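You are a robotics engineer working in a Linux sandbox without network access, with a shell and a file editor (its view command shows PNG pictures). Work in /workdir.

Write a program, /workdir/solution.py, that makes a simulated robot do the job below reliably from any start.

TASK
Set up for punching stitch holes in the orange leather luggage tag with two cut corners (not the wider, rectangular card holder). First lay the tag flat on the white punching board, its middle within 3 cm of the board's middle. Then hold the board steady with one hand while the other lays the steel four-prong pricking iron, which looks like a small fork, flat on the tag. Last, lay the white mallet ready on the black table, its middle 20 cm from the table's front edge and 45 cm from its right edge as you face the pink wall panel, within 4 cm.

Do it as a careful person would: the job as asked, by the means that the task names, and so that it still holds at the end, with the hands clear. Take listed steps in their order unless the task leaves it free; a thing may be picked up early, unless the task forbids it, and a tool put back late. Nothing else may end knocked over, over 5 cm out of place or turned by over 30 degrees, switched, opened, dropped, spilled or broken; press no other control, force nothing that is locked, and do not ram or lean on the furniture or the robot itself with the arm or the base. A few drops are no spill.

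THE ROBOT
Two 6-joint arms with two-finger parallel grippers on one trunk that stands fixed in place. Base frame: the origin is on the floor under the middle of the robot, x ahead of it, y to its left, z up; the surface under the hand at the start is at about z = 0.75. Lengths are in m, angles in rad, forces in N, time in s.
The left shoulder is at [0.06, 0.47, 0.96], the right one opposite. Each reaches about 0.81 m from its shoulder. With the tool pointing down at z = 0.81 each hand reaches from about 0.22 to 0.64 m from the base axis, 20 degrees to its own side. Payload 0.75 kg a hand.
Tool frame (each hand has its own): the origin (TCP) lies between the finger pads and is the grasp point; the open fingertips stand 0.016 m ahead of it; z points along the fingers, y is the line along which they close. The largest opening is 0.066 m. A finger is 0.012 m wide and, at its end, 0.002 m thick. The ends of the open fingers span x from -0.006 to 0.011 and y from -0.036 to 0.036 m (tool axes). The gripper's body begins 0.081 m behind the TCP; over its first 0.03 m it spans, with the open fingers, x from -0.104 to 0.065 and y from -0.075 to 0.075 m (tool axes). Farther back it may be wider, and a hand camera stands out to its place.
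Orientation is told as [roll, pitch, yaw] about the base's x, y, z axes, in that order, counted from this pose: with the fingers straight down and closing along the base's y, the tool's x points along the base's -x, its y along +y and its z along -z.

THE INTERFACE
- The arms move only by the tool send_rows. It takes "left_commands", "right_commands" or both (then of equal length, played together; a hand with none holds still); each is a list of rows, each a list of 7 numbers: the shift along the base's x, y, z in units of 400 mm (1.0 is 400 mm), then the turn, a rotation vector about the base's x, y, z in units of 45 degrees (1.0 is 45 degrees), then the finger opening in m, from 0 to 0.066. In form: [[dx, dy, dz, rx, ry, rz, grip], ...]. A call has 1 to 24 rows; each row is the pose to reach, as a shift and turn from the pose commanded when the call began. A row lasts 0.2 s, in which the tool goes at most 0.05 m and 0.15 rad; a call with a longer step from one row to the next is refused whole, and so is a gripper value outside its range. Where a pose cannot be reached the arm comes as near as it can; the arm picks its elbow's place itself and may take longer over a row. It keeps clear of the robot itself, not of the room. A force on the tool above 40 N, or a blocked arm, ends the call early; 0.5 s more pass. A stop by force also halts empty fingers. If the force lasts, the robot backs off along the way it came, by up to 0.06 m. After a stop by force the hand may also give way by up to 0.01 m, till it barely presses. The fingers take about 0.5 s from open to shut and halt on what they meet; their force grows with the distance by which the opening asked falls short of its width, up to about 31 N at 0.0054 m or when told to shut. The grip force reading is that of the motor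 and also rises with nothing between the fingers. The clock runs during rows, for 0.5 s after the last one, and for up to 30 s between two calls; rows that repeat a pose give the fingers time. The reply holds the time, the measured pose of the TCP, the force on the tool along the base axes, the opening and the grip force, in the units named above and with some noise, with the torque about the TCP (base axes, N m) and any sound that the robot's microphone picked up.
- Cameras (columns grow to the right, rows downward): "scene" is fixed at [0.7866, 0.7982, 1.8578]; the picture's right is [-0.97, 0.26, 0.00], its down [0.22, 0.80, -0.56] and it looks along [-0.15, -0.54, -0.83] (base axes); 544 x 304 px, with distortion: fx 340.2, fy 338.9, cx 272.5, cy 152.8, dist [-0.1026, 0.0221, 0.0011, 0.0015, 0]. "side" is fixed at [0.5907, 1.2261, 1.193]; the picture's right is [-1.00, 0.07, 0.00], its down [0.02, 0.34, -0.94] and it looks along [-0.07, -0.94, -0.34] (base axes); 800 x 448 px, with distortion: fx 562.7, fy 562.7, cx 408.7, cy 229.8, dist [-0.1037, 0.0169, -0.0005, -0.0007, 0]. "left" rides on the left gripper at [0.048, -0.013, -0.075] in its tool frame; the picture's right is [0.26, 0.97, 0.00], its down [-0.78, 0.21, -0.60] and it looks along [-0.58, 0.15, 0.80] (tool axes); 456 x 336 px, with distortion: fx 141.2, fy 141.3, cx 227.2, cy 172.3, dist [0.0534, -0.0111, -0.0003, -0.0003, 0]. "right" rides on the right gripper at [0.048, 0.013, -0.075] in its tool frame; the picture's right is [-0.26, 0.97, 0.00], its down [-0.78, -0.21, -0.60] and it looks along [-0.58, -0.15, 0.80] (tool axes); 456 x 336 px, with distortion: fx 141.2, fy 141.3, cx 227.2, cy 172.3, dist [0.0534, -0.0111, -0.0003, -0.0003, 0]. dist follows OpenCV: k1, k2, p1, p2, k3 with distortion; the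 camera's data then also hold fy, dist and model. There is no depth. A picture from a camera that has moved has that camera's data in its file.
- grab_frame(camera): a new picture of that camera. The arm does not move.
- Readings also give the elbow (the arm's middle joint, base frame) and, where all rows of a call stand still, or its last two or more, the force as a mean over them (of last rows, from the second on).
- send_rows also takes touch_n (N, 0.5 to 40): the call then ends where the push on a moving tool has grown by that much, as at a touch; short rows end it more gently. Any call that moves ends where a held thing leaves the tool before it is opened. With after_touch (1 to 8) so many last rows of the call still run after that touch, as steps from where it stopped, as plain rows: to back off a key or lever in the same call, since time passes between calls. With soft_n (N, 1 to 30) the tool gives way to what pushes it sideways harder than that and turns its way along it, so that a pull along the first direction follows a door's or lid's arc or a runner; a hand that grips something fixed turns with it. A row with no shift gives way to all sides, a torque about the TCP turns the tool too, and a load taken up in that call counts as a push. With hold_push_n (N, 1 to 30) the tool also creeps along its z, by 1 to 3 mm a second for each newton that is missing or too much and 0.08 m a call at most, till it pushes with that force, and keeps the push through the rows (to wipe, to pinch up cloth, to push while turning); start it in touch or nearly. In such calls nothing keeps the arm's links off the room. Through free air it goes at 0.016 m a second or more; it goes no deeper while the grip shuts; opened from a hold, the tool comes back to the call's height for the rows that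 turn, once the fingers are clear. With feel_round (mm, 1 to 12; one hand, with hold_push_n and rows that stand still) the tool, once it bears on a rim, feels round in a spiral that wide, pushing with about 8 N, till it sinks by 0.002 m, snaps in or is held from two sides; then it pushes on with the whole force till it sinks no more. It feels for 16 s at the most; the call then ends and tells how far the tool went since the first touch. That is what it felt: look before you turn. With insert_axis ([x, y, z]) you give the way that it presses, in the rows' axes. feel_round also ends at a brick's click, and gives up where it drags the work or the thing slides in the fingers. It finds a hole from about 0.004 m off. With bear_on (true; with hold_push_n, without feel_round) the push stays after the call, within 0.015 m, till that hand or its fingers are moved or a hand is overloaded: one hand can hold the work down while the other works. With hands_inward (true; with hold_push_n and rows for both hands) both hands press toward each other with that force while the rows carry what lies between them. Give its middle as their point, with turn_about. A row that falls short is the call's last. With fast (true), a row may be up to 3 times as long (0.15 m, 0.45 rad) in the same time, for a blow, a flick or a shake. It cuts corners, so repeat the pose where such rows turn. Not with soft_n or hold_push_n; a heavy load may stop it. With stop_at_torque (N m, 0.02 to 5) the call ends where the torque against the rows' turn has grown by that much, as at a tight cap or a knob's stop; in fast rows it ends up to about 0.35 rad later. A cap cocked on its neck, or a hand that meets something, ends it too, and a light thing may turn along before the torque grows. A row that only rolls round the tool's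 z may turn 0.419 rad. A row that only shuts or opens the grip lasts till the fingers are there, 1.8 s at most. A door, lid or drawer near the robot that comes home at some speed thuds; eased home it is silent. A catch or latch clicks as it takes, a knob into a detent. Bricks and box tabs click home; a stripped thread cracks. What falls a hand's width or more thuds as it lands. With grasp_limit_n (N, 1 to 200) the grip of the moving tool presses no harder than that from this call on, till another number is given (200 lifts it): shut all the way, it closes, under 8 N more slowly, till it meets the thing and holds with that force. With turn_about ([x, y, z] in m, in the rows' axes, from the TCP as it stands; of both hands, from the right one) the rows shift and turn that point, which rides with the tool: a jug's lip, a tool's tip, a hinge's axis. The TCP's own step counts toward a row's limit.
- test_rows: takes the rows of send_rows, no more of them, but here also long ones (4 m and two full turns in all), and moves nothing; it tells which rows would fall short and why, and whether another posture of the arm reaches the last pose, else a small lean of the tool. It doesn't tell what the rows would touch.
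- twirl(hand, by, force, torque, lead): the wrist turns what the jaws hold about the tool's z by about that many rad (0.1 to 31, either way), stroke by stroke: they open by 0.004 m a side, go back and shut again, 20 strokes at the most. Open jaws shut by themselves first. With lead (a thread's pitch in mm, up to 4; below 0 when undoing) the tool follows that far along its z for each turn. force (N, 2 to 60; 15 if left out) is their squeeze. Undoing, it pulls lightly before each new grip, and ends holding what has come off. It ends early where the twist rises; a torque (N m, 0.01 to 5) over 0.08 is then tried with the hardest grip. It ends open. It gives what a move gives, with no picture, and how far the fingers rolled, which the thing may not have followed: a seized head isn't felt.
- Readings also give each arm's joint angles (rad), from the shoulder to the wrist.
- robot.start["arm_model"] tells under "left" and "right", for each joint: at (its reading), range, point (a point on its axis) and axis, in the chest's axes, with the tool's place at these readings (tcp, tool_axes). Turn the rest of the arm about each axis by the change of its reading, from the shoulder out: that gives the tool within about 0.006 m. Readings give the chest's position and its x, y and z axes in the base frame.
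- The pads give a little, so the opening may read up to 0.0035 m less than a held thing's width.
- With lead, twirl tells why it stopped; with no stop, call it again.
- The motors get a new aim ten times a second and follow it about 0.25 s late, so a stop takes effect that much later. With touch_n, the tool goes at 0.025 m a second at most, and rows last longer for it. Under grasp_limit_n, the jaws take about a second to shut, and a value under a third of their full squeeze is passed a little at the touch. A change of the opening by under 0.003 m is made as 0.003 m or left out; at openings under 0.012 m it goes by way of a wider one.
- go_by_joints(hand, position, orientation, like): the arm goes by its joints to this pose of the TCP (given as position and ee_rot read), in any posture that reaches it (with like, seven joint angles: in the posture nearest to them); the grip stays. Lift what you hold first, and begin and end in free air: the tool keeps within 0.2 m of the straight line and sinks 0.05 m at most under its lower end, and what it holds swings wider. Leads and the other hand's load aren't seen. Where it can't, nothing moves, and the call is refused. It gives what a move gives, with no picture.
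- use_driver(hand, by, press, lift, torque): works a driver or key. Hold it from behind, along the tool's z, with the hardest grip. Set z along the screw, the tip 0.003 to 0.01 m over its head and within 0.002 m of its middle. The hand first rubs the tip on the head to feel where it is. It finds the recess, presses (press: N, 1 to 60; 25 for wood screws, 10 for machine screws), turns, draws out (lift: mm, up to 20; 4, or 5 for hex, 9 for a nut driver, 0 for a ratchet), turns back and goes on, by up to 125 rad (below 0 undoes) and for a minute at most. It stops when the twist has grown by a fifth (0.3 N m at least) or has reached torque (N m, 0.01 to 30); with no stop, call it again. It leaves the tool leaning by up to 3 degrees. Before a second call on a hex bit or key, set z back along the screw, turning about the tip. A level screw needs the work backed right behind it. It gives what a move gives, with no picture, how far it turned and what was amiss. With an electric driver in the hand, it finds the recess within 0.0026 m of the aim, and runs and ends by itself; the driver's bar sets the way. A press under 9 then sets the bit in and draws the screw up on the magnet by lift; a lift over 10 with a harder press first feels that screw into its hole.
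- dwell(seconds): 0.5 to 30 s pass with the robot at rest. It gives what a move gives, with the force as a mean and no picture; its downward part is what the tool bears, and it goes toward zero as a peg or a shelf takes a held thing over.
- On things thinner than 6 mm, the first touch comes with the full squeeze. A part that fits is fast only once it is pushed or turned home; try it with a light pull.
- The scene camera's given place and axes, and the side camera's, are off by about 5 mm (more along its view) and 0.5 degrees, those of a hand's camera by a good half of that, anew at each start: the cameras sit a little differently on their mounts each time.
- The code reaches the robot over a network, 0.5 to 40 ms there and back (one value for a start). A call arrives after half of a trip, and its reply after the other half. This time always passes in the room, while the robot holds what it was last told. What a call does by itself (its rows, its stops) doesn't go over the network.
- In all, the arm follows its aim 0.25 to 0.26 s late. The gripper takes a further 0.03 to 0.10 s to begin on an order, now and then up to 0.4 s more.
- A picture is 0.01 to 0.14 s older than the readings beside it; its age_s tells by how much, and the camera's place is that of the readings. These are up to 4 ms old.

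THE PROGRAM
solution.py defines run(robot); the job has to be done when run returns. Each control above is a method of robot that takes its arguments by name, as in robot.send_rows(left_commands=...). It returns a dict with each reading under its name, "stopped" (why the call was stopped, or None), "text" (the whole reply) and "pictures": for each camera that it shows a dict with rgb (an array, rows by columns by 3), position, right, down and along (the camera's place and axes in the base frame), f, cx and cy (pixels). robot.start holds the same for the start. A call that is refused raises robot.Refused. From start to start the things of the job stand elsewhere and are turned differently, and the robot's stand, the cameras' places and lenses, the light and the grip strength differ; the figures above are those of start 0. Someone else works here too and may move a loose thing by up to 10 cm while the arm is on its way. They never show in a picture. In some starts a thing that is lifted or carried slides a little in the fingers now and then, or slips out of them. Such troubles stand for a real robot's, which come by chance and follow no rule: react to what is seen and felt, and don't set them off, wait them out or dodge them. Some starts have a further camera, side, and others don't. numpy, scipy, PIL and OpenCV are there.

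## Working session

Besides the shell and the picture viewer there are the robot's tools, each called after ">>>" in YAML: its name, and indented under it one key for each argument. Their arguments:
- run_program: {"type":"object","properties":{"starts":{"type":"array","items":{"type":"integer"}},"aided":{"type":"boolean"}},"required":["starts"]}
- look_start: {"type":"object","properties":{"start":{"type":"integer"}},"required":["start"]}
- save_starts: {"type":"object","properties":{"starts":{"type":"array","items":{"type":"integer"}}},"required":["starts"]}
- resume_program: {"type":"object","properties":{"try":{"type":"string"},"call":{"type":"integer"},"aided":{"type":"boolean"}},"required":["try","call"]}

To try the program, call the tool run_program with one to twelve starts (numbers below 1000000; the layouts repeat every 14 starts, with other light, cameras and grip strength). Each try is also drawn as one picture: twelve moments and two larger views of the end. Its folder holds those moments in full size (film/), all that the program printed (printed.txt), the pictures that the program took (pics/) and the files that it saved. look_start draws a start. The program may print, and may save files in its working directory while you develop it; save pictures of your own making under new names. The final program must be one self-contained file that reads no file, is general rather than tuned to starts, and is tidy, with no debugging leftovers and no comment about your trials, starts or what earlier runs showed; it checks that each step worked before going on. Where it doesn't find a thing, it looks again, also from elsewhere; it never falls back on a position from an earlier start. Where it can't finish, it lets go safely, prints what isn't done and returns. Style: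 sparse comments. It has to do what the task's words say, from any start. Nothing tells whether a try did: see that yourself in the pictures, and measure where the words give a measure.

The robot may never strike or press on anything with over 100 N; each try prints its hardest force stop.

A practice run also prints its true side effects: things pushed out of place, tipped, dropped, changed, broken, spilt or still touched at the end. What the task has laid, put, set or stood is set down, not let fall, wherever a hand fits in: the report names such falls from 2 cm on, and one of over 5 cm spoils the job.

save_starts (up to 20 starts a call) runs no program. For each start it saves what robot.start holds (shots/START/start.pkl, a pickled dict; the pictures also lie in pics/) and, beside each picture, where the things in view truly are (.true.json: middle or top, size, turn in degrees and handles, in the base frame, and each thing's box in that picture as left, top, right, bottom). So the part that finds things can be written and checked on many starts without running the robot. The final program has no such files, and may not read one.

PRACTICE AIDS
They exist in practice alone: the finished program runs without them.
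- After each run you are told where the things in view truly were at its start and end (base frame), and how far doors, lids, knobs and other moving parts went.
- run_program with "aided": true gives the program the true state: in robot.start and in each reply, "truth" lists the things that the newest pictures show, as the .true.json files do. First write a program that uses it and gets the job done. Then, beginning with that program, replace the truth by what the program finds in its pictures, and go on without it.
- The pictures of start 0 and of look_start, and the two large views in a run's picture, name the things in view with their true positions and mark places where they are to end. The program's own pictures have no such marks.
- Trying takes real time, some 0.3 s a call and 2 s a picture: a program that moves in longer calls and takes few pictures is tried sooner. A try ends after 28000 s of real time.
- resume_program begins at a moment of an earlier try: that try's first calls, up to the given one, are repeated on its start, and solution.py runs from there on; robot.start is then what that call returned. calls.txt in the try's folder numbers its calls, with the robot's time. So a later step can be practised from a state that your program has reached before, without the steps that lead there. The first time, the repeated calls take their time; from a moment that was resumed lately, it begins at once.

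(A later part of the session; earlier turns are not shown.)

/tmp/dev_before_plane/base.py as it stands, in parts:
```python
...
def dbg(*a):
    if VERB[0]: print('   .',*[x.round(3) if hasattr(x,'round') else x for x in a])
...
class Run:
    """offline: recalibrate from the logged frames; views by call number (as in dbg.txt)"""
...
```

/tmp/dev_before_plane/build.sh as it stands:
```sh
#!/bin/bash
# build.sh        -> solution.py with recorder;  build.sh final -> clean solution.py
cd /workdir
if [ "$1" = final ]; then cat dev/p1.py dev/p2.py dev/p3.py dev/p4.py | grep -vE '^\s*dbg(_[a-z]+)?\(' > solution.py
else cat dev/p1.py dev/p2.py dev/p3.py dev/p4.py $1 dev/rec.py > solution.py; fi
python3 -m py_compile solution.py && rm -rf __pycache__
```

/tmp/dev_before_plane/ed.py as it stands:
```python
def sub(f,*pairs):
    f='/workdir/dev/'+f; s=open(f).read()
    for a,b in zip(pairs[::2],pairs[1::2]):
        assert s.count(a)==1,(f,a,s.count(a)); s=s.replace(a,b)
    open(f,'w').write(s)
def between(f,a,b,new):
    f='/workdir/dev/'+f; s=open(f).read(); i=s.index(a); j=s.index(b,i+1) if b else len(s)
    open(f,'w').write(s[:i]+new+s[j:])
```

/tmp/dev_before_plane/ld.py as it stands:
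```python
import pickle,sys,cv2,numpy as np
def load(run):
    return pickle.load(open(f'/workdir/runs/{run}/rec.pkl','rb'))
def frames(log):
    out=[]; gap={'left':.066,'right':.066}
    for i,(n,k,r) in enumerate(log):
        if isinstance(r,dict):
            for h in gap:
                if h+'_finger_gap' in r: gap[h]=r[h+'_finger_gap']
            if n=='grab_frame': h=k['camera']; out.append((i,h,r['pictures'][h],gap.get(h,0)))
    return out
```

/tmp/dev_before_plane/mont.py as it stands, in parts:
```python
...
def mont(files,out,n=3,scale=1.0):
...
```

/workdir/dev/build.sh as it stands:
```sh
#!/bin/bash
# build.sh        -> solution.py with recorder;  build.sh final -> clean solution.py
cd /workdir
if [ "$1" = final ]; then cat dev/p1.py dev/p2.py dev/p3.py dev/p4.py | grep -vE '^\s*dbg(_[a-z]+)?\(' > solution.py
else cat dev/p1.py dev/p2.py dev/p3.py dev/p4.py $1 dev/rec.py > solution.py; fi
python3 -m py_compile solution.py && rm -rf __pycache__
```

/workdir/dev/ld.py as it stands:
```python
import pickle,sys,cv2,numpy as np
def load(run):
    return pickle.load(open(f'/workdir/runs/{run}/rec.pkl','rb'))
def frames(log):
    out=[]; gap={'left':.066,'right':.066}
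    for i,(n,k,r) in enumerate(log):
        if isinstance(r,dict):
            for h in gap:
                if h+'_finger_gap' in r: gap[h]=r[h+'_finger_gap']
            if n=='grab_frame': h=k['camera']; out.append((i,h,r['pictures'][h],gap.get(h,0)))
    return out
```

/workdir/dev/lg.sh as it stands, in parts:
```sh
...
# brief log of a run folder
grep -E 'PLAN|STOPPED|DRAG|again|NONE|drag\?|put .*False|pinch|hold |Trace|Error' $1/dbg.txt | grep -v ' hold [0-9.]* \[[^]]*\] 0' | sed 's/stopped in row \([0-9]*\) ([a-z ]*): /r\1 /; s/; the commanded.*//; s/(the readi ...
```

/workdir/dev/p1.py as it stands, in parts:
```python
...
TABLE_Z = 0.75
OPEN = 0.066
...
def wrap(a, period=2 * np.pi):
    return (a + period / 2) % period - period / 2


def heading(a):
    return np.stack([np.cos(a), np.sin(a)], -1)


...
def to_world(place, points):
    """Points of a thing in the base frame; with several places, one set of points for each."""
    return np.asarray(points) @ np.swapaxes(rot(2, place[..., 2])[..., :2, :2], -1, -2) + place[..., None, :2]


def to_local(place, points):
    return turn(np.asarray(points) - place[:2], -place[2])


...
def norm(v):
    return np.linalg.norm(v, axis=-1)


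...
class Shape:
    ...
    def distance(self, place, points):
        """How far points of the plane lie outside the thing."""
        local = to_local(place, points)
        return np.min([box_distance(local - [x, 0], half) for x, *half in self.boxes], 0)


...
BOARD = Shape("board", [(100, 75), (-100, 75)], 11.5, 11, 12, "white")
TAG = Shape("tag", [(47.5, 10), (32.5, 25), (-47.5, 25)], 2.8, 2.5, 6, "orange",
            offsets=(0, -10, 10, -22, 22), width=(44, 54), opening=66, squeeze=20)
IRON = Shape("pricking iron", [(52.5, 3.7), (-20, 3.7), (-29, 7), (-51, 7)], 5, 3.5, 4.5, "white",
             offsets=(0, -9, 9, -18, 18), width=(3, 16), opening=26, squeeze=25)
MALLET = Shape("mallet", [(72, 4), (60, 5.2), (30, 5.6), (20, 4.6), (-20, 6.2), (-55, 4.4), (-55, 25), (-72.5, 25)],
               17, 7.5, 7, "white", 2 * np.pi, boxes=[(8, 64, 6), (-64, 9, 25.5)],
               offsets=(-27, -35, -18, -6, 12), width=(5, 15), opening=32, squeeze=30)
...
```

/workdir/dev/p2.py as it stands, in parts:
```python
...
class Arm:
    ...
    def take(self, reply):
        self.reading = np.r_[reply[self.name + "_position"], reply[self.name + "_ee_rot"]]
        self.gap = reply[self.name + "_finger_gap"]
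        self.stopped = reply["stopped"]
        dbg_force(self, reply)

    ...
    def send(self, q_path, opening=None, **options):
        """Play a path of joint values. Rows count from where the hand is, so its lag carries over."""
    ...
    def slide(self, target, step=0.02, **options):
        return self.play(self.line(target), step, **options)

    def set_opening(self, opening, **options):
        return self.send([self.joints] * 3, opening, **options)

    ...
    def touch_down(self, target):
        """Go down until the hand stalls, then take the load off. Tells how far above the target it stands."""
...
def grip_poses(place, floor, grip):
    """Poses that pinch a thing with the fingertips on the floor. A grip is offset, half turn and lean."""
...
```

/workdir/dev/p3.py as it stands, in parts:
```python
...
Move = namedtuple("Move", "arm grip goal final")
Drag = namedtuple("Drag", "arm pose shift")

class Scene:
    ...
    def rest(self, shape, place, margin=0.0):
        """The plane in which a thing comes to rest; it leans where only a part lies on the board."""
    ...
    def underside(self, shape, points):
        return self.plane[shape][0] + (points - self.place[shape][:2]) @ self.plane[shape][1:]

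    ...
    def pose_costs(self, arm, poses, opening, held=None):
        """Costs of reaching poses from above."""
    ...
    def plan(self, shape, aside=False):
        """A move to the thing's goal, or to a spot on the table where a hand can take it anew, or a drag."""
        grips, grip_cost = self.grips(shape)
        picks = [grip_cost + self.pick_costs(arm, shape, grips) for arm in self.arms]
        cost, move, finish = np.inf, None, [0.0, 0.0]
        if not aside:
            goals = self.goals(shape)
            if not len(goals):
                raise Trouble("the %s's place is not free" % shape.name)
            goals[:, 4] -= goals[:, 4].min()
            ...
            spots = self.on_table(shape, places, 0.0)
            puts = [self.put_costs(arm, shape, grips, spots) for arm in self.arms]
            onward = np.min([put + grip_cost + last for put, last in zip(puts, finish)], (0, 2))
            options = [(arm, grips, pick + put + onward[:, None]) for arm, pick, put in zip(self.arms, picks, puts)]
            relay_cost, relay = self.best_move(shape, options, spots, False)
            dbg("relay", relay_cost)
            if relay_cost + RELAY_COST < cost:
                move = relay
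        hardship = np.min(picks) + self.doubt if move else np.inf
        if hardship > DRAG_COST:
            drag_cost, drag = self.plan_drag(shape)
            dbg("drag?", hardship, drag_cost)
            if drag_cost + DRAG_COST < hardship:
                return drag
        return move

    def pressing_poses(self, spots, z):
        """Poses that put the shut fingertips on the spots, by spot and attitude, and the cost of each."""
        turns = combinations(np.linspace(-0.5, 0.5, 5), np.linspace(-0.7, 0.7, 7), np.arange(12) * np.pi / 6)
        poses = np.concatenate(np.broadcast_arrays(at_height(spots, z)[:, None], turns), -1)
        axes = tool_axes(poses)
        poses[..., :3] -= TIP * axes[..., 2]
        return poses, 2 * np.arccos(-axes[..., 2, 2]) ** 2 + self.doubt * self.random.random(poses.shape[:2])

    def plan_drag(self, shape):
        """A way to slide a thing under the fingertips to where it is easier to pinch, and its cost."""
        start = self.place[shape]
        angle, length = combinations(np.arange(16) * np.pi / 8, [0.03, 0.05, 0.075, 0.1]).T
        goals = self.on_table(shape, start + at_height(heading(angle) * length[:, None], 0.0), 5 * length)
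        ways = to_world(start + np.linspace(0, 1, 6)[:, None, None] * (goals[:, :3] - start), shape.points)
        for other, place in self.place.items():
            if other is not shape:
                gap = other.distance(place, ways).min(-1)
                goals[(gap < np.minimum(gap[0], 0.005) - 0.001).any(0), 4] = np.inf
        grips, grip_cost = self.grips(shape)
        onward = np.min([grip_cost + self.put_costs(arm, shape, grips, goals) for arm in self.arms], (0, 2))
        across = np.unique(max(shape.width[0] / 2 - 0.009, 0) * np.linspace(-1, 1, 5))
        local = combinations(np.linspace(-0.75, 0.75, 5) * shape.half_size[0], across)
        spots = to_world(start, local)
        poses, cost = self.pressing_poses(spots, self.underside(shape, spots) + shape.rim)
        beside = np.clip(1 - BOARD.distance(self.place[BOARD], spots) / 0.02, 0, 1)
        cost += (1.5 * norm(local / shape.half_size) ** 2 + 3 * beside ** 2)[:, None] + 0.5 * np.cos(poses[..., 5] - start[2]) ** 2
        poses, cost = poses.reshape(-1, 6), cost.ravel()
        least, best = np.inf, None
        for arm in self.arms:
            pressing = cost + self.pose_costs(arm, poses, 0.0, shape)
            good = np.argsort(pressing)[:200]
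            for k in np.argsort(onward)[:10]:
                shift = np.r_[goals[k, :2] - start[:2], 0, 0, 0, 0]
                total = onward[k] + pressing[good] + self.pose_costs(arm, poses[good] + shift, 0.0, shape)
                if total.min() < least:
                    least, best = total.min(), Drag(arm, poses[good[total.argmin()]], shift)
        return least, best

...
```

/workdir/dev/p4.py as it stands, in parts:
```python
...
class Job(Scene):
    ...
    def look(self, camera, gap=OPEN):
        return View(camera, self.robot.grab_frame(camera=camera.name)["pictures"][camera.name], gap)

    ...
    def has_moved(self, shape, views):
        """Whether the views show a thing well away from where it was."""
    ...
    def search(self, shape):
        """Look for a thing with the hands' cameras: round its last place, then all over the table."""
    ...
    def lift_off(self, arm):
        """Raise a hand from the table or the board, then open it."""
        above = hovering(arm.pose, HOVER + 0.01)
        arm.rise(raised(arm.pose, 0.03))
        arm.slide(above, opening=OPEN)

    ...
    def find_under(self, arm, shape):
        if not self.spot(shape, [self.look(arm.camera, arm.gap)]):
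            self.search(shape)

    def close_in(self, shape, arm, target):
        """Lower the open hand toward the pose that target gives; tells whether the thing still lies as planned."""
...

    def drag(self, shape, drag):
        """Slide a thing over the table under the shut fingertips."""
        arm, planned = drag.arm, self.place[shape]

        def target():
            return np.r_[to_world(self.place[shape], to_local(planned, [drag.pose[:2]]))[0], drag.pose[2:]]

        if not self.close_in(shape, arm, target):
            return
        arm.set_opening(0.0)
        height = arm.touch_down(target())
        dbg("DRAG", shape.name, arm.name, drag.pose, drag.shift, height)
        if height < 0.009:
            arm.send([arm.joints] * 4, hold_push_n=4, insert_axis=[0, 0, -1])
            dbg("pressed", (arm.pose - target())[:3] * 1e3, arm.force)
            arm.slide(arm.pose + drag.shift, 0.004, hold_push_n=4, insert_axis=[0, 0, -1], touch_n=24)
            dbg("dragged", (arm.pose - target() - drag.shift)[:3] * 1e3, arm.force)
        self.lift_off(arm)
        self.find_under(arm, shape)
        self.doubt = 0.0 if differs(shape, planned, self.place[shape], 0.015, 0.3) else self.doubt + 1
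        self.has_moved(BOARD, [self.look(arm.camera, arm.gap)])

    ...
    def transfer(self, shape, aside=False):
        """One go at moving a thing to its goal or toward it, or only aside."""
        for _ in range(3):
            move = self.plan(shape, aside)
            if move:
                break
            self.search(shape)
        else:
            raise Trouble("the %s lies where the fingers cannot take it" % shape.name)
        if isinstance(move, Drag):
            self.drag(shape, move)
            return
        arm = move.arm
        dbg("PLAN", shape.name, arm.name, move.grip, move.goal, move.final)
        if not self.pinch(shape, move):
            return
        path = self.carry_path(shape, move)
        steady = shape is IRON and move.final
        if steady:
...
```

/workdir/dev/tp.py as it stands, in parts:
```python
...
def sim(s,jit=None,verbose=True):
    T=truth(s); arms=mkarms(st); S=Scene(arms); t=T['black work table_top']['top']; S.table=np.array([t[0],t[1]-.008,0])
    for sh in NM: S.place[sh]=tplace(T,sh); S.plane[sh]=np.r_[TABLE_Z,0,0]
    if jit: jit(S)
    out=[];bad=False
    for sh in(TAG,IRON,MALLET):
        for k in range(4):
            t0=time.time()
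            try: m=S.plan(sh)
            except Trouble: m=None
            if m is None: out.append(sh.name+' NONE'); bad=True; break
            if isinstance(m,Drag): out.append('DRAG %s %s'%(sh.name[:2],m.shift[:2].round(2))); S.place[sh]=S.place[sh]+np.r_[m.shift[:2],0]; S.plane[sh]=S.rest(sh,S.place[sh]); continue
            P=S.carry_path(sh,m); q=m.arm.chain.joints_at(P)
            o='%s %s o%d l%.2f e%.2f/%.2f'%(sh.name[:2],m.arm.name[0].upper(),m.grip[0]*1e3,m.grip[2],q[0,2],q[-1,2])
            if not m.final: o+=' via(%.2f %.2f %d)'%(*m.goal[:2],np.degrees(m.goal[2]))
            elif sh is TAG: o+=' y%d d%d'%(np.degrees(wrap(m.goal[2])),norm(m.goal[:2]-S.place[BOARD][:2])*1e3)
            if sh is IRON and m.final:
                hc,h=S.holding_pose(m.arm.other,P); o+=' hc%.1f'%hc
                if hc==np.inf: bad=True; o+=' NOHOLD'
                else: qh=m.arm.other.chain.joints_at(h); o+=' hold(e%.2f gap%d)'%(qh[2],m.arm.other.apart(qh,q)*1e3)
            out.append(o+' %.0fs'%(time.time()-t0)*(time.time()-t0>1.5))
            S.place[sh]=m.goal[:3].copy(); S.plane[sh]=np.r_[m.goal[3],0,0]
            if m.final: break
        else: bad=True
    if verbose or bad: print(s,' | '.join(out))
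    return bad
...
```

View /workdir/runs/011_start21/film.png

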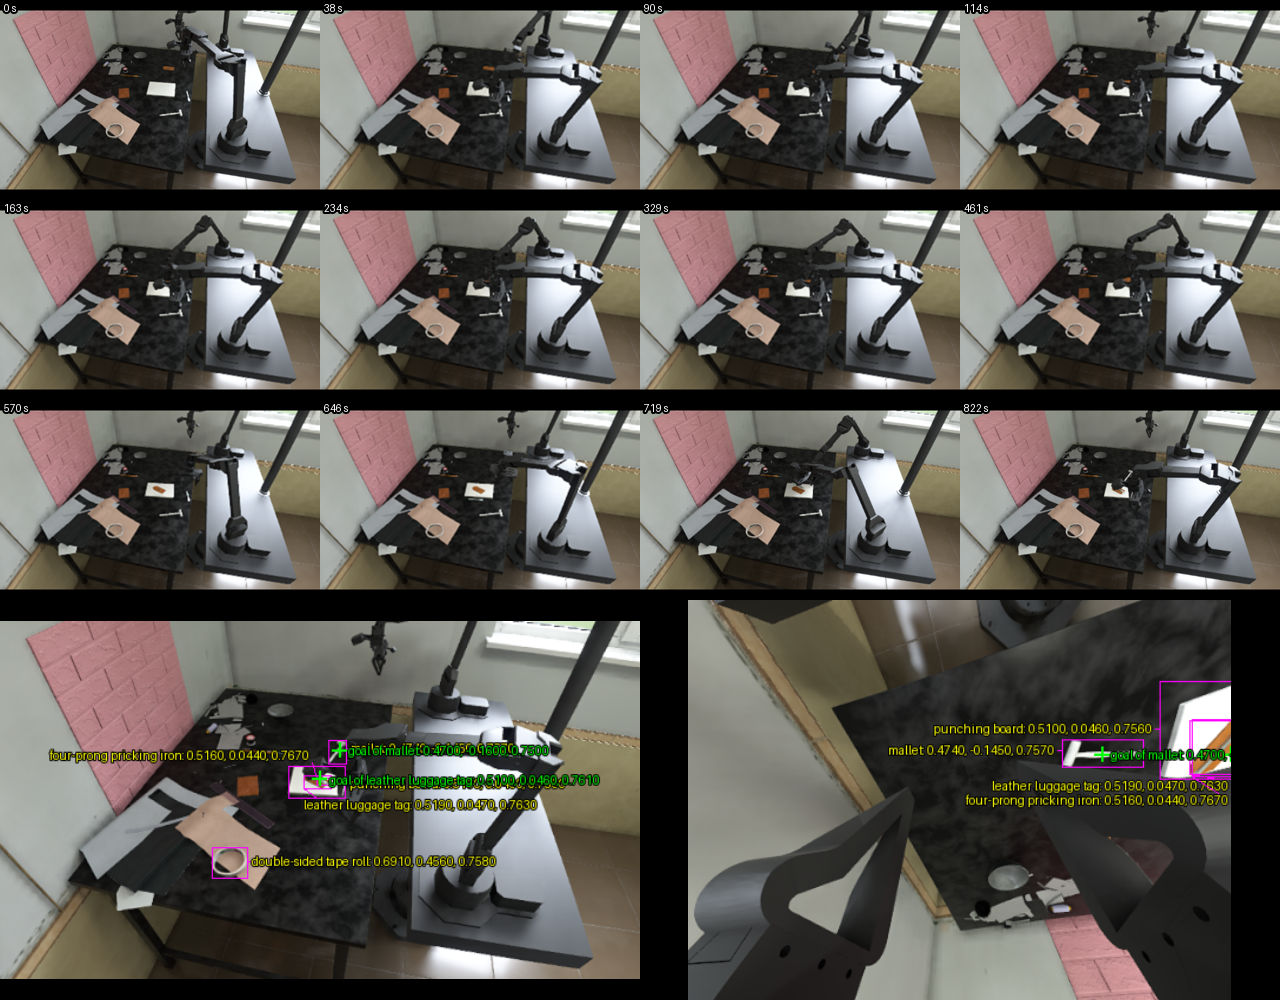

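```bash
cd /workdir && awk '$1>=62 && $1<=124' runs/011_start21/dbg.txt | grep -v '   other' | cut -c1-150 | sed 's/stopped in row \([0-9]*\) ([a-z ]*): /r\1 /; s/; the commanded.*//; s/(the readings.*//;' | head -60; awk '$1>=300 && $1<=313' runs/011_start21/dbg.txt | cut -c1-130 | tail -9; cd dev; export OMP_NUM_THREADS=1 OPENBLAS_NUM_THREADS=1; cat > t6.py <<'E'
from base import *
st,log=load('011_start21')
fr={i+1:p for i,h,p,g in frames(log)}
ks=[k for k in fr if 66<=k<=125]; print(ks)
ims=[]
for k in (69,72,74,86,104,123):
    k=min(fr,key=lambda x:abs(x-k)); im=np.ascontiguousarray(fr[k]['rgb'][...,::-1]); cv2.putText(im,str(k),(3,18),0,.6,(0,255,0),1); ims.append(im)
mont.mont(ims,'/tmp/a.png',3)
E
python3 t6.py
```

```text
 62 105.4 STOPPED right r14 the held thing left the tool
 62 105.4 carried 0.0074 [-13.827 -32.676   6.075   9.304  -2.563 -82.875]
 62 105.4 put 0.0074 False
 66 110.4 spot tag NONE
 69 117.9 spot tag left [ 0.461 -0.056  6.711] z 8.6 sl 0.30 score 0.76 sup 1.00 vis 1.00 grain 2.7
 69 117.9 direct tag inf
 69 117.9 drag? inf 0.7430
 74 128.6 spot tag right [ 0.462 -0.055  3.579] z 9.1 sl 0.27 score 0.53 sup 0.72 vis 0.87 grain 1.3
 76 130.2 spot tag right [ 0.463 -0.054  0.428] z 9.6 sl 0.26 score 0.73 sup 1.00 vis 0.78 grain 0.9
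 79 135.4   before touch right [-0.93   1.222  9.171 -0.838 -2.055  5.186]
 80 136.9   press [0.453 2.139 2.543] 3.0427 [-3.7 -3.8  6.4]
 81 137.7   eased [0.552 2.141 2.543] [-10.1 -10.4   4.4]
 81 137.7 DRAG tag right [ 0.46  -0.064  0.775 -0.25   0.     2.094] [ 0.   -0.05  0.    0.    0.    0.  ] 0.0025
 82 139.0 pressed [2.056 3.455 2.204] [-4.4 -3.8 10.9]
 83 142.0 STOPPED right r13 the force on the tool changed by as much as was asked
 83 142.0 dragged [ 1.897 21.171 -9.236] [-11.6 -12.6   1.6]
 86 145.5 spot tag right [ 0.466 -0.059  0.339] z 8.5 sl 0.24 score 0.75 sup 1.00 vis 0.84 grain 1.4
 87 145.5 has_moved board [ 0.002  0.    -0.007]
 87 145.5 direct tag inf
 87 145.5 drag? inf 0.9754
 91 149.6 spot tag right [ 0.465 -0.059  3.497] z 8.1 sl 0.22 score 0.54 sup 0.77 vis 0.87 grain 1.3
 93 151.3 spot tag right [ 0.467 -0.059  0.356] z 9.5 sl 0.20 score 0.71 sup 1.00 vis 0.82 grain 0.9
 96 156.3   before touch right [ 0.72   0.518 10.466 -5.112 -5.108 -2.229]
 97 157.9   press [0.993 1.017 0.033] 0.5328 [-9.1 -9.1  4.8]
 98 158.6   press [ 1.542  1.481 -0.08 ] 2.4201 [-9.  -9.4  8. ]
 99 159.3   eased [ 1.462  1.556 -0.096] [-15.2 -15.1   5.6]
 99 159.3 DRAG tag right [ 0.467 -0.07   0.775 -0.25  -0.233  2.094] [ 0.   -0.05  0.    0.    0.    0.  ] -0.0001
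100 160.7 pressed [ 2.504  2.521 -0.209] [-11.1 -11.1  10. ]
101 163.4 STOPPED right r12 the force on the tool changed by as much as was asked
101 163.4 dragged [ 2.377 31.899 -7.908] [-8.8 -7.3  1.7]
104 166.9 spot tag right [ 0.465 -0.059  0.387] z 9.4 sl 0.21 score 0.74 sup 1.00 vis 0.80 grain 1.3
105 166.9 has_moved board [0.002 0.003 0.   ]
105 166.9 direct tag inf
105 166.9 drag? inf 0.9280
109 172.6 spot tag right [ 0.464 -0.058  0.377] z 8.4 sl 0.23 score 0.75 sup 1.00 vis 0.96 grain 1.1
111 174.3 spot tag right [ 0.465 -0.058  6.653] z 8.2 sl 0.27 score 0.74 sup 1.00 vis 0.78 grain 1.0
114 179.6   before touch right [ 1.201  0.524 10.172 -4.422 -8.1   -1.82 ]
115 181.2   press [ 1.619  1.042 -0.737] 0.0000 [-10.9 -10.6   5.5]
116 181.9   press [ 2.029  1.334 -0.74 ] 1.9968 [-14.  -13.7   7.6]
117 182.6   press [ 2.233  1.512 -0.664] 4.0729 [-15.8 -15.8   8.4]
118 183.4   eased [ 2.451  1.716 -0.649] [-3.2 -5.6  6.1]
118 183.4 DRAG tag right [ 0.467 -0.069  0.776  0.    -0.233  1.571] [ 0.   -0.05  0.    0.    0.    0.  ] -0.0006
119 184.7 pressed [ 3.942  3.226 -0.902] [-2.4 -4.1 11.2]
120 186.0 STOPPED right r5 the force on the tool changed by as much as was asked
120 186.0 dragged [ 3.591 51.874 -0.49 ] [-13.3 -12.8  -0.7]
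123 189.5 spot tag right [ 0.467 -0.057  0.364] z 8.5 sl 0.24 score 0.76 sup 1.00 vis 1.00 grain 1.2
124 189.5 has_moved board [0.003 0.005 0.006]
124 189.5 direct tag inf
124 189.5 drag? inf 0.9307
307 444.6   eased [1.421 0.226 0.261] [ 0.9 -0.1  6.2]
307 444.6 DRAG tag right [ 0.453 -0.07   0.775  0.25   0.     5.76 ] [ 0.035 -0.035  0.     0.     0.     0.   ] 0.0003
308 445.9 pressed [2.721 1.247 0.029] [-3.8 -5.8 10.4]
309 449.4 dragged [-1.74   6.668 -8.096] [-17.9 -11.1   8.7]
312 453.1 spot tag right [ 0.476 -0.087  0.759] z 6.3 sl 0.13 score 0.71 sup 0.98 vis 1.00 grain 1.0
313 453.1 has_moved board None
313 453.1 direct tag 1.6956
313 453.1 relay 0.3865
313 453.1 PLAN tag right [ 0.    0.   -0.15] [ 0.332 -0.065  4.887  0.75   0.   ] False
[66, 69, 74, 76, 86, 87, 91, 93, 104, 105, 109, 111, 123, 124]
```

View /tmp/a.png

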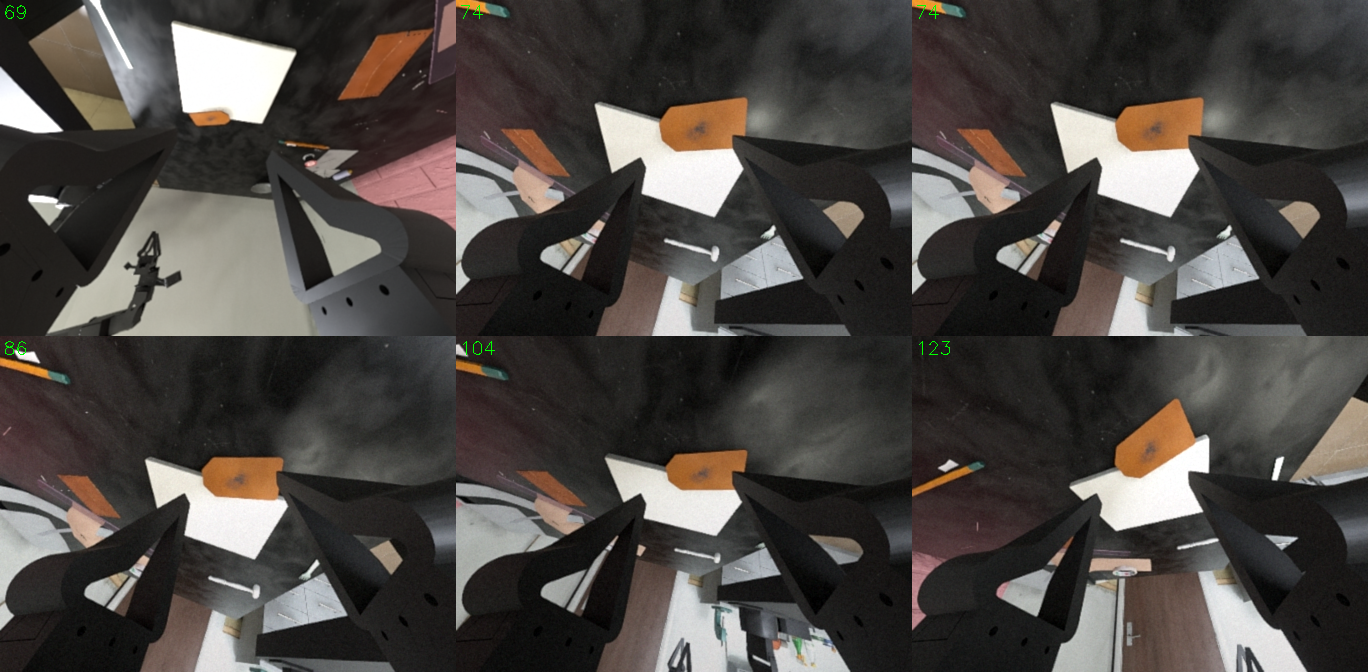

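```bash
cd /workdir/dev && cat x4.py; cat ld.py; sed -n '66,72p' ../runs/011_start21/calls.txt | cut -c1-150
```

```text
def _work(self):
    self.survey(); self.review=lambda arm:None
    for shape in (TAG,IRON,MALLET):
        c,d=self.plan_drag(shape); dbg('EXP',shape.name,c)
        if d: self.drag(shape,d)
    base=self.goals
    for shape,k in ((TAG,0),(TAG,1),(IRON,0)):
        B=self.place[BOARD]; near=1 if abs(wrap(B[2]))<1.6 else -1
        if shape is TAG: c=combinations([-.03,0,.03],[-(.075+[.012,.018][k])*near],np.array([0,np.pi])+[0.05,.6][k])
        else: c=combinations([-.03,0,.03],[(.075+.008)*near],np.array([0,np.pi])+.35)
        self.goals=lambda s:np.c_[to_world(B,c[:,:2]),c[:,2]+B[2],np.full(len(c),self.top(BOARD)),np.zeros(len(c))]
        td=Arm.touch_down
        for _ in range(3):
            m=self.plan(shape)
            if m is None: break
            if isinstance(m,Drag): self.drag(shape,m); continue
            if not self.pinch(shape,m): continue
            p=self.carry_path(shape,m); a=m.arm; a.rise(p[0]); a.play(a.chain.joints_at(p),.02); a.lower(raised(p[-1],-.008)); self.place[shape]=m.goal[:3].copy(); self.let_go(a)
            dbg('DATA',shape.name)
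            self.find_under(a,shape)
            if m.final: break
        self.goals=base
        dbg('EXP straddle',shape.name,k)
        if shape is IRON:
            self.place[TAG]=self.place[TAG]; c,d=self.plan_drag(shape); self.drag(shape,d); break
        m=self.plan(shape); dbg('would',type(m).__name__)
        c,d=self.plan_drag(shape)
        if d: self.drag(shape,d)
Job.work=_work
import pickle,sys,cv2,numpy as np
def load(run):
    return pickle.load(open(f'/workdir/runs/{run}/rec.pkl','rb'))
def frames(log):
    out=[]; gap={'left':.066,'right':.066}
    for i,(n,k,r) in enumerate(log):
        if isinstance(r,dict):
            for h in gap:
                if h+'_finger_gap' in r: gap[h]=r[h+'_finger_gap']
            if n=='grab_frame': h=k['camera']; out.append((i,h,r['pictures'][h],gap.get(h,0)))
    return out
66 110.4 s grab_frame
67 114.1 s send_rows
68 117.9 s send_rows
69 117.9 s grab_frame
70 122.6 s send_rows
71 126.9 s send_rows
72 127.8 s send_rows
```

```bash
cd /workdir/dev && export OMP_NUM_THREADS=1 OPENBLAS_NUM_THREADS=1 && cat > mkstate.py <<'E'
# mkstate.py run call -> state.py : Job starts from that moment with calibration and places restored
from base import *
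import base64,re
run,call=sys.argv[1],int(sys.argv[2]); R=Run(run); J=R.job
st={k:v for k,v in R.st.items() if k not in('pictures','truth','text')}
st['pictures']={h:{k:v for k,v in p.items() if k!='rgb'} for h,p in R.st['pictures'].items()}
pl={}; table=None
for l in open(f'/workdir/runs/{run}/dbg.txt'):
    if not re.match(r'\s*\d+ ',l) or int(l.split()[0])>call: continue
    m=re.search(r'spot (board|tag|mallet|pricking iron) \w+ \[([^]]*)\]',l)
    if m: pl[m[1]]=np.array(m[2].split(),float)
    m=re.search(r' table \[([^]]*)\]',l)
    if m: table=np.array(m[1].split(),float)
pl['board']=J.place[BOARD] if call<100 else pl['board']
S=(st,{n:(c.error,c.fits) for n,c in R.cams.items()},pl,table); print(pl,table)
open('state.py','w').write('''

import pickle as _p, base64 as _b
_S=_p.loads(_b.b64decode(%r))
_init=Job.__init__
def _restore(self,robot):
    robot.start=_S[0]; _init(self,robot); r=robot.dwell(seconds=.5)
    for a in self.arms: a.take(r); a.opening=OPEN
    for c in self.fixed+[a.camera for a in self.arms]: c.error[:],c.fits=_S[1][c.name]
    for sh in (BOARD,TAG,IRON,MALLET): self.place[sh]=_S[2][sh.name].copy(); self.plane[sh]=self.rest(sh,self.place[sh])
    self.table=_S[3]
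Job.__init__=_restore
Job.survey=lambda self:None
'''%base64.b64encode(pickle.dumps(S)).decode())
E
python3 mkstate.py 011_start21 69
cat > x5.py <<'E'

def _try(self,local,direction,length,push,step=.004,touch=None,att=None):
    "press at a spot of the tag, drag"
    arm=self.arms[1]; planned=self.place[TAG].copy()
    spot=to_world(planned,[local]); poses,cost=self.pressing_poses(spot,self.underside(TAG,spot)+TAG.rim)
    poses=poses[0]; shift=np.r_[heading(direction)*length,0,0,0,0]
    cost=cost[0]+self.pose_costs(arm,poses,0.0,TAG)+self.pose_costs(arm,poses+shift,0.0,TAG)+.5*np.cos(poses[:,5]-planned[2])**2
    pose=poses[cost.argmin()]
    target=lambda:np.r_[to_world(self.place[TAG],to_local(planned,[pose[:2]]))[0],pose[2:]]
    self.close_in(TAG,arm,target); arm.set_opening(0.0); h=arm.touch_down(target()); t=target()
    arm.send([arm.joints]*6,hold_push_n=push,insert_axis=[0,0,-1]); dbg('EXP pressed',pose,(arm.pose-t)[:3]*1e3,arm.force)
    for k in range(3):
        arm.slide(arm.pose+shift/3,step,hold_push_n=push,insert_axis=[0,0,-1],**({'touch_n':touch} if touch else {}))
        dbg('EXP dragged',(arm.pose-t)[:3]*1e3,arm.force); self.look(arm.camera,arm.gap)
    self.lift_off(arm); self.find_under(arm,TAG); self.has_moved(BOARD,[self.look(arm.camera,arm.gap)])
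def _work(self):
    self.place[TAG][2]=wrap(self.place[TAG][2],np.pi); self.plane[TAG]=self.rest(TAG,self.place[TAG])
    _try(self,(0,-.005),-1.5,.04,9)
Job.work=_work
Job.withdraw=lambda self:None
E
cat state.py x5.py > /tmp/x.py; ./build.sh /tmp/x.py
```

```text
{'board': array([0.48689876, 0.03050656, 0.09373892]), 'tag': array([ 0.461, -0.056,  6.711]), 'mallet': array([0.382, 0.26 , 0.342]), 'pricking iron': array([0.291, 0.061, 4.972])} [0.707 0.016 0.   ]
```

>>> resume_program:
  try: "011_start21"
  call: 69
  aided: true

```text
start 21: the program ran to its end; ended at 150 s after 25 calls; force stops 0; side effects: luggage tag doesn't lie flat; picture: runs/012_start21/film.png
truly, at the start (base frame, m): leather luggage tag middle [0.491, -0.264, 0.751], turned 0.0 degrees; punching board top [0.496, 0.026, 0.761], turned 95.0 degrees; punching board middle [0.496, 0.026, 0.756], turned -175.0 degrees; four-prong pricking iron middle [0.297, 0.057, 0.752], turned -76.0 degrees; mallet middle [0.391, 0.258, 0.757], turned 19.0 degrees; black work table top [0.71, 0.008, 0.75], turned -90.0 degrees; metal bowl middle [0.77, -0.368, 0.771], turned -90.0 degrees
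truly, at the end (base frame, m): leather luggage tag middle [0.473, -0.058, 0.761], turned 19.0 degrees; punching board top [0.498, 0.028, 0.761], turned 95.0 degrees; punching board middle [0.498, 0.028, 0.756], turned -175.0 degrees; four-prong pricking iron middle [0.297, 0.057, 0.752], turned -76.0 degrees; mallet middle [0.391, 0.258, 0.757], turned 19.0 degrees; black work table top [0.71, 0.008, 0.75], turned -90.0 degrees; tape backing scrap middle [0.738, -0.101, 0.75], its own corners [[0.722, -0.099, 0.75], [0.723, -0.108, 0.75], [0.752, -0.103, 0.75], [0.75, -0.096, 0.75]], 100% lying open; pencil middle [0.774, -0.088, 0.754], turned -176.0 degrees; leather card holder middle [0.756, 0.118, 0.751], turned -69.0 degrees; thread reel middle [0.835, -0.143, 0.765], turned -115.0 degrees; knotted trimming middle [0.831, -0.106, 0.752], turned -90.0 degrees; metal bowl middle [0.77, -0.368, 0.771], turned -90.0 degrees; double-sided tape roll middle [0.691, 0.456, 0.758], turned -90.0 degrees; clear ruler middle [0.75, 0.212, 0.752], turned 151.0 degrees; smudged leather panel middle [0.911, -0.135, 0.751], its own corners [[0.871, -0.093, 0.751], [0.888, -0.193, 0.751], [0.946, -0.175, 0.751], [0.937, -0.078, 0.751]], 100% lying open
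Not done: the tag does not lie in the middle of the board; the pricking iron has not been laid on the tag with the board held steady; the mallet has not been laid at its place on the table.
```

```bash
cd /workdir && grep -v '   other' runs/012_start21/dbg.txt | cut -c1-170
```

```text
  6 128.5 TRUE leather lu [ 0.47  -0.058  0.762 24.    16.   ]
  6 128.5 TRUE punching b [   0.496    0.026    0.756 -175.       0.   ]
  6 128.5 TRUE four-prong [  0.297   0.057   0.752 -76.      0.   ]
  6 128.5 TRUE mallet [ 0.391  0.258  0.757 19.     2.   ]
  6 128.5 spot tag right [ 0.461 -0.055  3.577] z 9.1 sl 0.27 score 0.53 sup 0.72 vis 0.87 grain 1.3
  8 130.2 spot tag right [ 0.462 -0.055  0.43 ] z 9.9 sl 0.25 score 0.74 sup 1.00 vis 0.78 grain 0.9
 11 135.3   before touch right [-0.989 -0.271  7.936  2.532 -0.677 -1.811]
 12 136.9   press [-0.208 -0.46   1.053] 1.5528 [-6.1 -6.1  6.6]
 13 137.7   press [0.527 0.122 1.045] 3.5451 [-5.8 -3.8  7.2]
 14 138.4   eased [0.53  0.123 0.948] [-11.6 -11.8   4. ]
 15 140.2 EXP pressed [ 0.46  -0.063  0.776 -0.25   0.     2.094] [2.172 1.431 0.423] [-9.1 -9.4 13. ]
 16 141.9 EXP dragged [ 3.686 -2.633 -1.005] [12.7 17.4 10.6]
 17 141.9 TRUE leather lu [ 0.473 -0.056  0.762 23.    16.   ]
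 17 141.9 TRUE punching b [   0.498    0.028    0.756 -175.       0.   ]
 18 143.7 EXP dragged [  7.334 -18.969  -6.636] [5.7 6.6 4.5]
 19 143.7 TRUE leather lu [ 0.476 -0.061  0.765 22.    35.   ]
 20 145.5 EXP dragged [  6.79  -24.724 -11.424] [12.3 19.6  7.8]
 21 145.5 TRUE leather lu [ 0.473 -0.058  0.761 19.    16.   ]
 24 149.3 spot tag right [ 0.466 -0.055  0.334] z 9.6 sl 0.26 score 0.75 sup 1.00 vis 0.73 grain 1.5
 25 149.3 has_moved board [ 0.002  0.002 -0.004]
```

```bash
cd /workdir/dev && sed -i 's/_try(self,(0,-.005),-1.5,.04,9)/_try(self,(0,-.017),1.7,.024,4)/' x5.py && cat state.py x5.py > /tmp/x.py; ./build.sh /tmp/x.py
```

```text
(no output)
```

>>> resume_program:
  try: "011_start21"
  call: 69
  aided: true

```text
start 21: the program ran to its end; ended at 147 s after 24 calls; force stops 0; side effects: luggage tag doesn't lie flat; picture: runs/013_start21/film.png
truly, at the start (base frame, m): leather luggage tag middle [0.491, -0.264, 0.751], turned 0.0 degrees; punching board top [0.496, 0.026, 0.761], turned 95.0 degrees; punching board middle [0.496, 0.026, 0.756], turned -175.0 degrees; four-prong pricking iron middle [0.297, 0.057, 0.752], turned -76.0 degrees; mallet middle [0.391, 0.258, 0.757], turned 19.0 degrees; black work table top [0.71, 0.008, 0.75], turned -90.0 degrees; metal bowl middle [0.77, -0.368, 0.771], turned -90.0 degrees
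truly, at the end (base frame, m): leather luggage tag middle [0.472, -0.039, 0.762], turned 22.0 degrees; punching board top [0.498, 0.043, 0.761], turned 95.0 degrees; punching board middle [0.498, 0.043, 0.756], turned -175.0 degrees; four-prong pricking iron middle [0.297, 0.057, 0.752], turned -76.0 degrees; mallet middle [0.391, 0.258, 0.757], turned 19.0 degrees; black work table top [0.71, 0.008, 0.75], turned -90.0 degrees; pencil middle [0.774, -0.088, 0.754], turned -176.0 degrees; leather card holder middle [0.756, 0.118, 0.751], turned -69.0 degrees; thread reel middle [0.835, -0.143, 0.765], turned -115.0 degrees; knotted trimming middle [0.831, -0.106, 0.752], turned -90.0 degrees; clear ruler middle [0.75, 0.212, 0.752], turned 151.0 degrees; double-sided tape roll middle [0.691, 0.456, 0.758], turned -90.0 degrees; metal bowl middle [0.77, -0.368, 0.771], turned -90.0 degrees
Not done: the tag does not lie in the middle of the board; the pricking iron has not been laid on the tag with the board held steady; the mallet has not been laid at its place on the table.
```

```bash
cd /workdir && grep -v '   other' runs/013_start21/dbg.txt | cut -c1-170 | tail -n +6
```

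```text
  8 129.1 spot tag right [ 0.464 -0.055  3.567] z 7.6 sl 0.23 score 0.54 sup 0.82 vis 0.89 grain 0.9
 11 134.1   before touch right [ 0.767 -0.635  8.608 -1.085 -4.861 -1.832]
 12 135.6   press [ 1.535 -0.016  1.79 ] 2.2898 [6.1 6.3 7.3]
 13 136.4   eased [ 1.536 -0.017  1.69 ] [2.9 2.5 7.2]
 14 138.1 EXP pressed [ 0.465 -0.073  0.773  0.25   0.     5.236] [2.728 0.936 1.386] [1.2 1.4 9.8]
 15 139.6 EXP dragged [4.196 3.552 1.546] [-13.7 -18.3   9.6]
 16 139.6 TRUE leather lu [ 0.472 -0.054  0.762 24.    16.   ]
 16 139.6 TRUE punching b [   0.498    0.029    0.756 -175.       0.   ]
 17 141.2 EXP dragged [4.432 9.128 1.723] [-14.1 -19.3   8.7]
 18 141.2 TRUE leather lu [ 0.473 -0.049  0.762 23.    16.   ]
 18 141.2 TRUE punching b [   0.498    0.034    0.756 -175.       0.   ]
 19 142.8 EXP dragged [ 4.072 17.416  1.859] [-13.5 -19.6   8.1]
 20 142.8 TRUE leather lu [ 0.473 -0.04   0.762 23.    16.   ]
 20 142.8 TRUE punching b [   0.498    0.042    0.756 -175.       0.   ]
 23 146.5 spot tag right [ 0.466 -0.036  0.404] z 10.3 sl 0.27 score 0.67 sup 1.00 vis 1.00 grain 1.1
 24 146.5 has_moved board None
```

```bash
cd /workdir/dev && grep -E "has_moved board|spot board" ../runs/011_start21/dbg.txt | awk '$1>69' | cut -c1-60 | tr '\n' ';' | sed 's/has_moved board//g'; echo; cat > e4.py <<'E'
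from ed import *
sub('p3.py','Drag = namedtuple("Drag", "arm pose shift")','Push = namedtuple("Push", "arm pose shift opening")',
'Drag(arm, poses[good[total.argmin()]], shift)','Push(arm, poses[good[total.argmin()]], shift, 0.0)',
'''where a hand can take it anew, or a drag."""''','''where a hand can take it anew, or a push."""''',
'''        hardship = np.min(picks)''','''        if norm(self.plane[shape][1:]) > 0.08:
            return move or self.plan_shove(shape) or self.plan_drag(shape)[1]
        hardship = np.min(picks)''',
'''    def plan_drag(self''','''    def plan_shove(self, shape):
        """Shut fingers behind a thing that leans on the board; by opening they shove it up onto the board."""
        place, slope = self.place[shape], self.plane[shape][1:]
        line = place[:2] - np.arange(0, 0.09, 0.001)[:, None] * slope / norm(slope)
        spot = line[np.argmax(shape.distance(place, line) > 0.008)]
        opening = min(OPEN, 2 * (BOARD.distance(self.place[BOARD], spot) - 0.01))
        grips, cost = self.grips(shape)
        poses = grip_poses(np.r_[spot, np.arctan2(slope[0], -slope[1])], TABLE_Z, grips * [0, 1, 1])
        costs = np.array([cost + self.pose_costs(arm, poses, OPEN, shape) for arm in self.arms])
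        k, i = np.unravel_index(costs.argmin(), costs.shape)
        return Push(self.arms[k], poses[i], None, opening) if opening > 0.03 and costs[k, i] < np.inf else None

    def plan_drag(self''')
sub('p1.py','offsets=(0, -9, 9, -18, 18)','offsets=(0, -9, 9, -18, 18, -28, 28)')
between('p4.py','    def drag(self','        self.lift_off(arm)\n        self.find_under(arm, shape)\n        self.doubt = 0.0 if','''    def push(self, shape, push):
        """Shove a thing with the opening fingers, or drag it over the table under the shut ones."""
        arm, planned = push.arm, self.place[shape]

        def target():
            return np.r_[push.pose[:2] + self.place[shape][:2] - planned[:2], push.pose[2:]]

        if not self.close_in(shape, arm, target):
            return
        arm.set_opening(0.0)
        height = arm.touch_down(target())
        dbg("DRAG", shape.name, arm.name, push.pose, push.shift, push.opening, height)
        if height < 0.009 and push.opening:
            arm.set_opening(push.opening)
        elif height < 0.009:
            press = dict(hold_push_n=4, insert_axis=[0, 0, -1])
            arm.send([arm.joints] * 4, **press)
            dbg("pressed", (arm.pose - target())[:3] * 1e3, arm.force)
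            # The first stretch takes up the joints' friction, which would be taken for a touch.
            arm.slide(arm.pose + 0.009 * push.shift / norm(push.shift), 0.004, **press)
            arm.slide(arm.pose + push.shift, 0.004, touch_n=24, **press)
            dbg("dragged", (arm.pose - target() - push.shift)[:3] * 1e3, arm.force)
''')
sub('p4.py','''isinstance(move, Drag):
            self.drag(shape, move)''','''isinstance(move, Push):
            self.push(shape, move)''')
sub('tp.py','isinstance(m,Drag): out','isinstance(m,Push): out')
E
python3 e4.py; cat > x5.py <<'E'

def _work(self):
    self.transfer(TAG); self.transfer(TAG)
Job.work=_work
Job.withdraw=lambda self:None
E
cat state.py x5.py > /tmp/x.py; ./build.sh /tmp/x.py
```

```text
 87 145.5  [ 0.002  0.    -0.007];105 166.9  [0.002 0.003 0.   ];124 189.5  [0.003 0.005 0.006];142 215.0  [0.005 0.003 0.005];161 242.7  [0.004 0.005 0.005];178 263.4  [0.005 0.008 0.009];196 288.9  None;215 313.5  [0.005 0.008 0.01 ];235 340.0  [0.009 0.007 0.016];254 366.9  [0.007 0.008 0.017];274 395.7  [0.009 0.01  0.026];294 425.3  [0.007 0.01  0.019];313 453.1  None;327 470.7  None;347 500.0  [0.023 0.014 0.016];364 516.5  [-0. -0.  0.];385 541.7  [-0.  0. -0.];398 560.2 spot board left [0.498 0.045 0.121] z 0.0 sl 0.00 ;438 613.2  [ 0.001  0.003 -0.004];454 639.8 spot board NONE;457 646.2 spot board left [0.498 0.048 0.12 ] z 0.0 sl 0.00 ;473 664.3  [ 0.002 -0.003 -0.001];490 689.2  None;507 708.1  [ 0.004  0.001 -0.011];531 739.4 spot board left [0.504 0.05  0.112] z 0.0 sl 0.00 ;584 817.9 spot board left [0.503 0.051 0.112] z 0.0 sl 0.00 ;
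```

>>> resume_program:
  try: "011_start21"
  call: 69
  aided: true

```text
start 21: the program ran to its end; ended at 169 s after 39 calls; force stops 0; side effects: none; picture: runs/014_start21/film.png
truly, at the start (base frame, m): leather luggage tag middle [0.491, -0.264, 0.751], turned 0.0 degrees; punching board top [0.496, 0.026, 0.761], turned 95.0 degrees; punching board middle [0.496, 0.026, 0.756], turned -175.0 degrees; four-prong pricking iron middle [0.297, 0.057, 0.752], turned -76.0 degrees; mallet middle [0.391, 0.258, 0.757], turned 19.0 degrees; black work table top [0.71, 0.008, 0.75], turned -90.0 degrees; metal bowl middle [0.77, -0.368, 0.771], turned -90.0 degrees
truly, at the end (base frame, m): leather luggage tag middle [0.488, 0.027, 0.763], turned 39.0 degrees; punching board top [0.497, 0.03, 0.761], turned 94.0 degrees; punching board middle [0.497, 0.03, 0.756], turned -176.0 degrees; four-prong pricking iron middle [0.297, 0.057, 0.752], turned -76.0 degrees; mallet middle [0.391, 0.258, 0.757], turned 19.0 degrees; black work table top [0.71, 0.008, 0.75], turned -90.0 degrees; tape backing scrap middle [0.738, -0.101, 0.75], its own corners [[0.722, -0.099, 0.75], [0.723, -0.108, 0.75], [0.752, -0.103, 0.75], [0.75, -0.096, 0.75]], 100% lying open; pencil middle [0.774, -0.088, 0.754], turned -176.0 degrees; leather card holder middle [0.756, 0.118, 0.751], turned -69.0 degrees; clear ruler middle [0.75, 0.212, 0.752], turned 151.0 degrees; double-sided tape roll middle [0.691, 0.456, 0.758], turned -90.0 degrees; knotted trimming middle [0.831, -0.106, 0.752], turned -90.0 degrees; thread reel middle [0.835, -0.143, 0.765], turned -115.0 degrees
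Not done: the tag does not lie in the middle of the board; the pricking iron has not been laid on the tag with the board held steady; the mallet has not been laid at its place on the table.
```

```bash
cd /workdir && grep -v '   other' runs/014_start21/dbg.txt | cut -c1-170
```

```text
  1 118.9 direct tag inf
  5 127.8 TRUE leather lu [ 0.47  -0.058  0.762 24.    16.   ]
  5 127.8 TRUE punching b [   0.496    0.026    0.756 -175.       0.   ]
  5 127.8 TRUE four-prong [  0.297   0.057   0.752 -76.      0.   ]
  5 127.8 TRUE mallet [ 0.391  0.258  0.757 19.     2.   ]
  5 127.8 spot tag right [ 0.464 -0.054  0.425] z 9.3 sl 0.24 score 0.72 sup 1.00 vis 0.80 grain 0.9
  7 129.6 spot tag right [ 0.464 -0.054  0.419] z 8.8 sl 0.26 score 0.68 sup 1.00 vis 0.76 grain 0.7
 10 134.8   before touch right [-0.552  0.704  9.011  2.149 -1.515  1.217]
 11 136.3   press [ 1.35   0.36  -0.015] 0.4851 [-12.2 -11.6   4.8]
 12 137.1   press [ 1.55   0.464 -0.015] 2.4849 [-12.8 -12.2   8.5]
 13 137.8   eased [ 1.649  0.566 -0.015] [-13.7 -12.7   4.9]
 13 137.8 DRAG tag right [ 0.466 -0.091  0.766  0.    -0.15   0.096] None 0.0660 -0.0000
 17 142.8 TRUE leather lu [ 0.475 -0.042  0.763  3.     0.   ]
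 17 142.8 TRUE punching b [   0.496    0.03     0.756 -176.       0.   ]
 17 142.8 spot tag NONE
 19 145.5 spot tag right [ 0.467 -0.038  0.044] z 11.5 sl 0.00 score 0.77 sup 1.00 vis 1.00 grain 2.7
 20 145.5 has_moved board [ 0.     0.006 -0.016]
 20 145.5 direct tag 1.0746
 20 145.5 PLAN tag right [ 0.   0.  -0.6] [0.487 0.031 0.617 0.761 0.206] True
 23 150.1 spot tag right [ 0.468 -0.038  0.047] z 11.5 sl 0.00 score 0.72 sup 1.00 vis 1.00 grain 1.2
 25 151.9 spot tag right [ 0.468 -0.038  0.048] z 11.5 sl 0.00 score 0.70 sup 1.00 vis 1.00 grain 0.9
 27 154.0   before touch right [ 1.906  1.489 10.657  2.765 -2.182  0.219]
 28 155.6   press [2.381 0.872 1.066] 1.5655 [-11.1 -16.2   7.5]
 29 156.3   press [2.943 1.229 0.963] 3.4625 [-10.2 -13.3   9.4]
 30 157.0   eased [3.04  1.334 1.059] [ -8.4 -11.    5.6]
 31 158.8 pinch tag 0.0011 0.0492
 32 158.8 TRUE leather lu [ 0.476 -0.039  0.764  3.     0.   ]
 33 158.8 has_moved board None
 34 160.6 lifted 0.0492 [    2.148     2.459     1.703    14.063    -5.501 -6286.674]
 35 163.7 STOPPED right stopped in row 7 (right hand): the held thing left the tool; the commanded pose is now the measured one
 35 163.7 carried 0.0082 [    0.391     3.255    18.502    31.822   -16.008 -6301.379]
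 35 163.7 put 0.0082 False
 39 168.7 TRUE leather lu [ 0.488  0.027  0.763 39.     0.   ]
 39 168.7 spot tag right [0.481 0.03  0.677] z 11.5 sl 0.00 score 0.75 sup 1.00 vis 1.00 grain 1.2
```

```bash
cd /workdir/dev && sed -i 's/spot) - 0.01))/spot) - 0.012))/' p3.py && ./build.sh && cat > chk.sh <<'E'
#!/bin/bash
# per-run counts
for d in /workdir/runs/$1_*; do echo "$(basename $d) plans $(grep -c PLAN $d/dbg.txt) slips $(grep -c 'left the tool' $d/dbg.txt) pushes $(grep -c DRAG $d/dbg.txt) none $(grep -c NONE $d/dbg.txt) stops $(grep STOPPED $d/dbg.txt | grep -vc 'left the tool') pinches $(grep -c ' pinch ' $d/dbg.txt) lifts $(grep -c lifted $d/dbg.txt) $(ls $d/pics | grep -c side.png | sed 's/^0$/NOSIDE/;s/^[0-9]*$//')"; done
E
chmod +x chk.sh; ./chk.sh 011
```

```text
011_start20 plans 4 slips 0 pushes 0 none 0 stops 0 pinches 4 lifts 4 
011_start21 plans 11 slips 4 pushes 15 none 6 stops 12 pinches 10 lifts 9 
011_start22 plans 5 slips 1 pushes 0 none 0 stops 0 pinches 5 lifts 5 
011_start23 plans 3 slips 0 pushes 0 none 0 stops 0 pinches 3 lifts 3 
011_start24 plans 4 slips 0 pushes 0 none 0 stops 0 pinches 4 lifts 4 
011_start25 plans 4 slips 0 pushes 0 none 1 stops 0 pinches 3 lifts 3 
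011_start26 plans 4 slips 0 pushes 0 none 0 stops 0 pinches 4 lifts 4 
```

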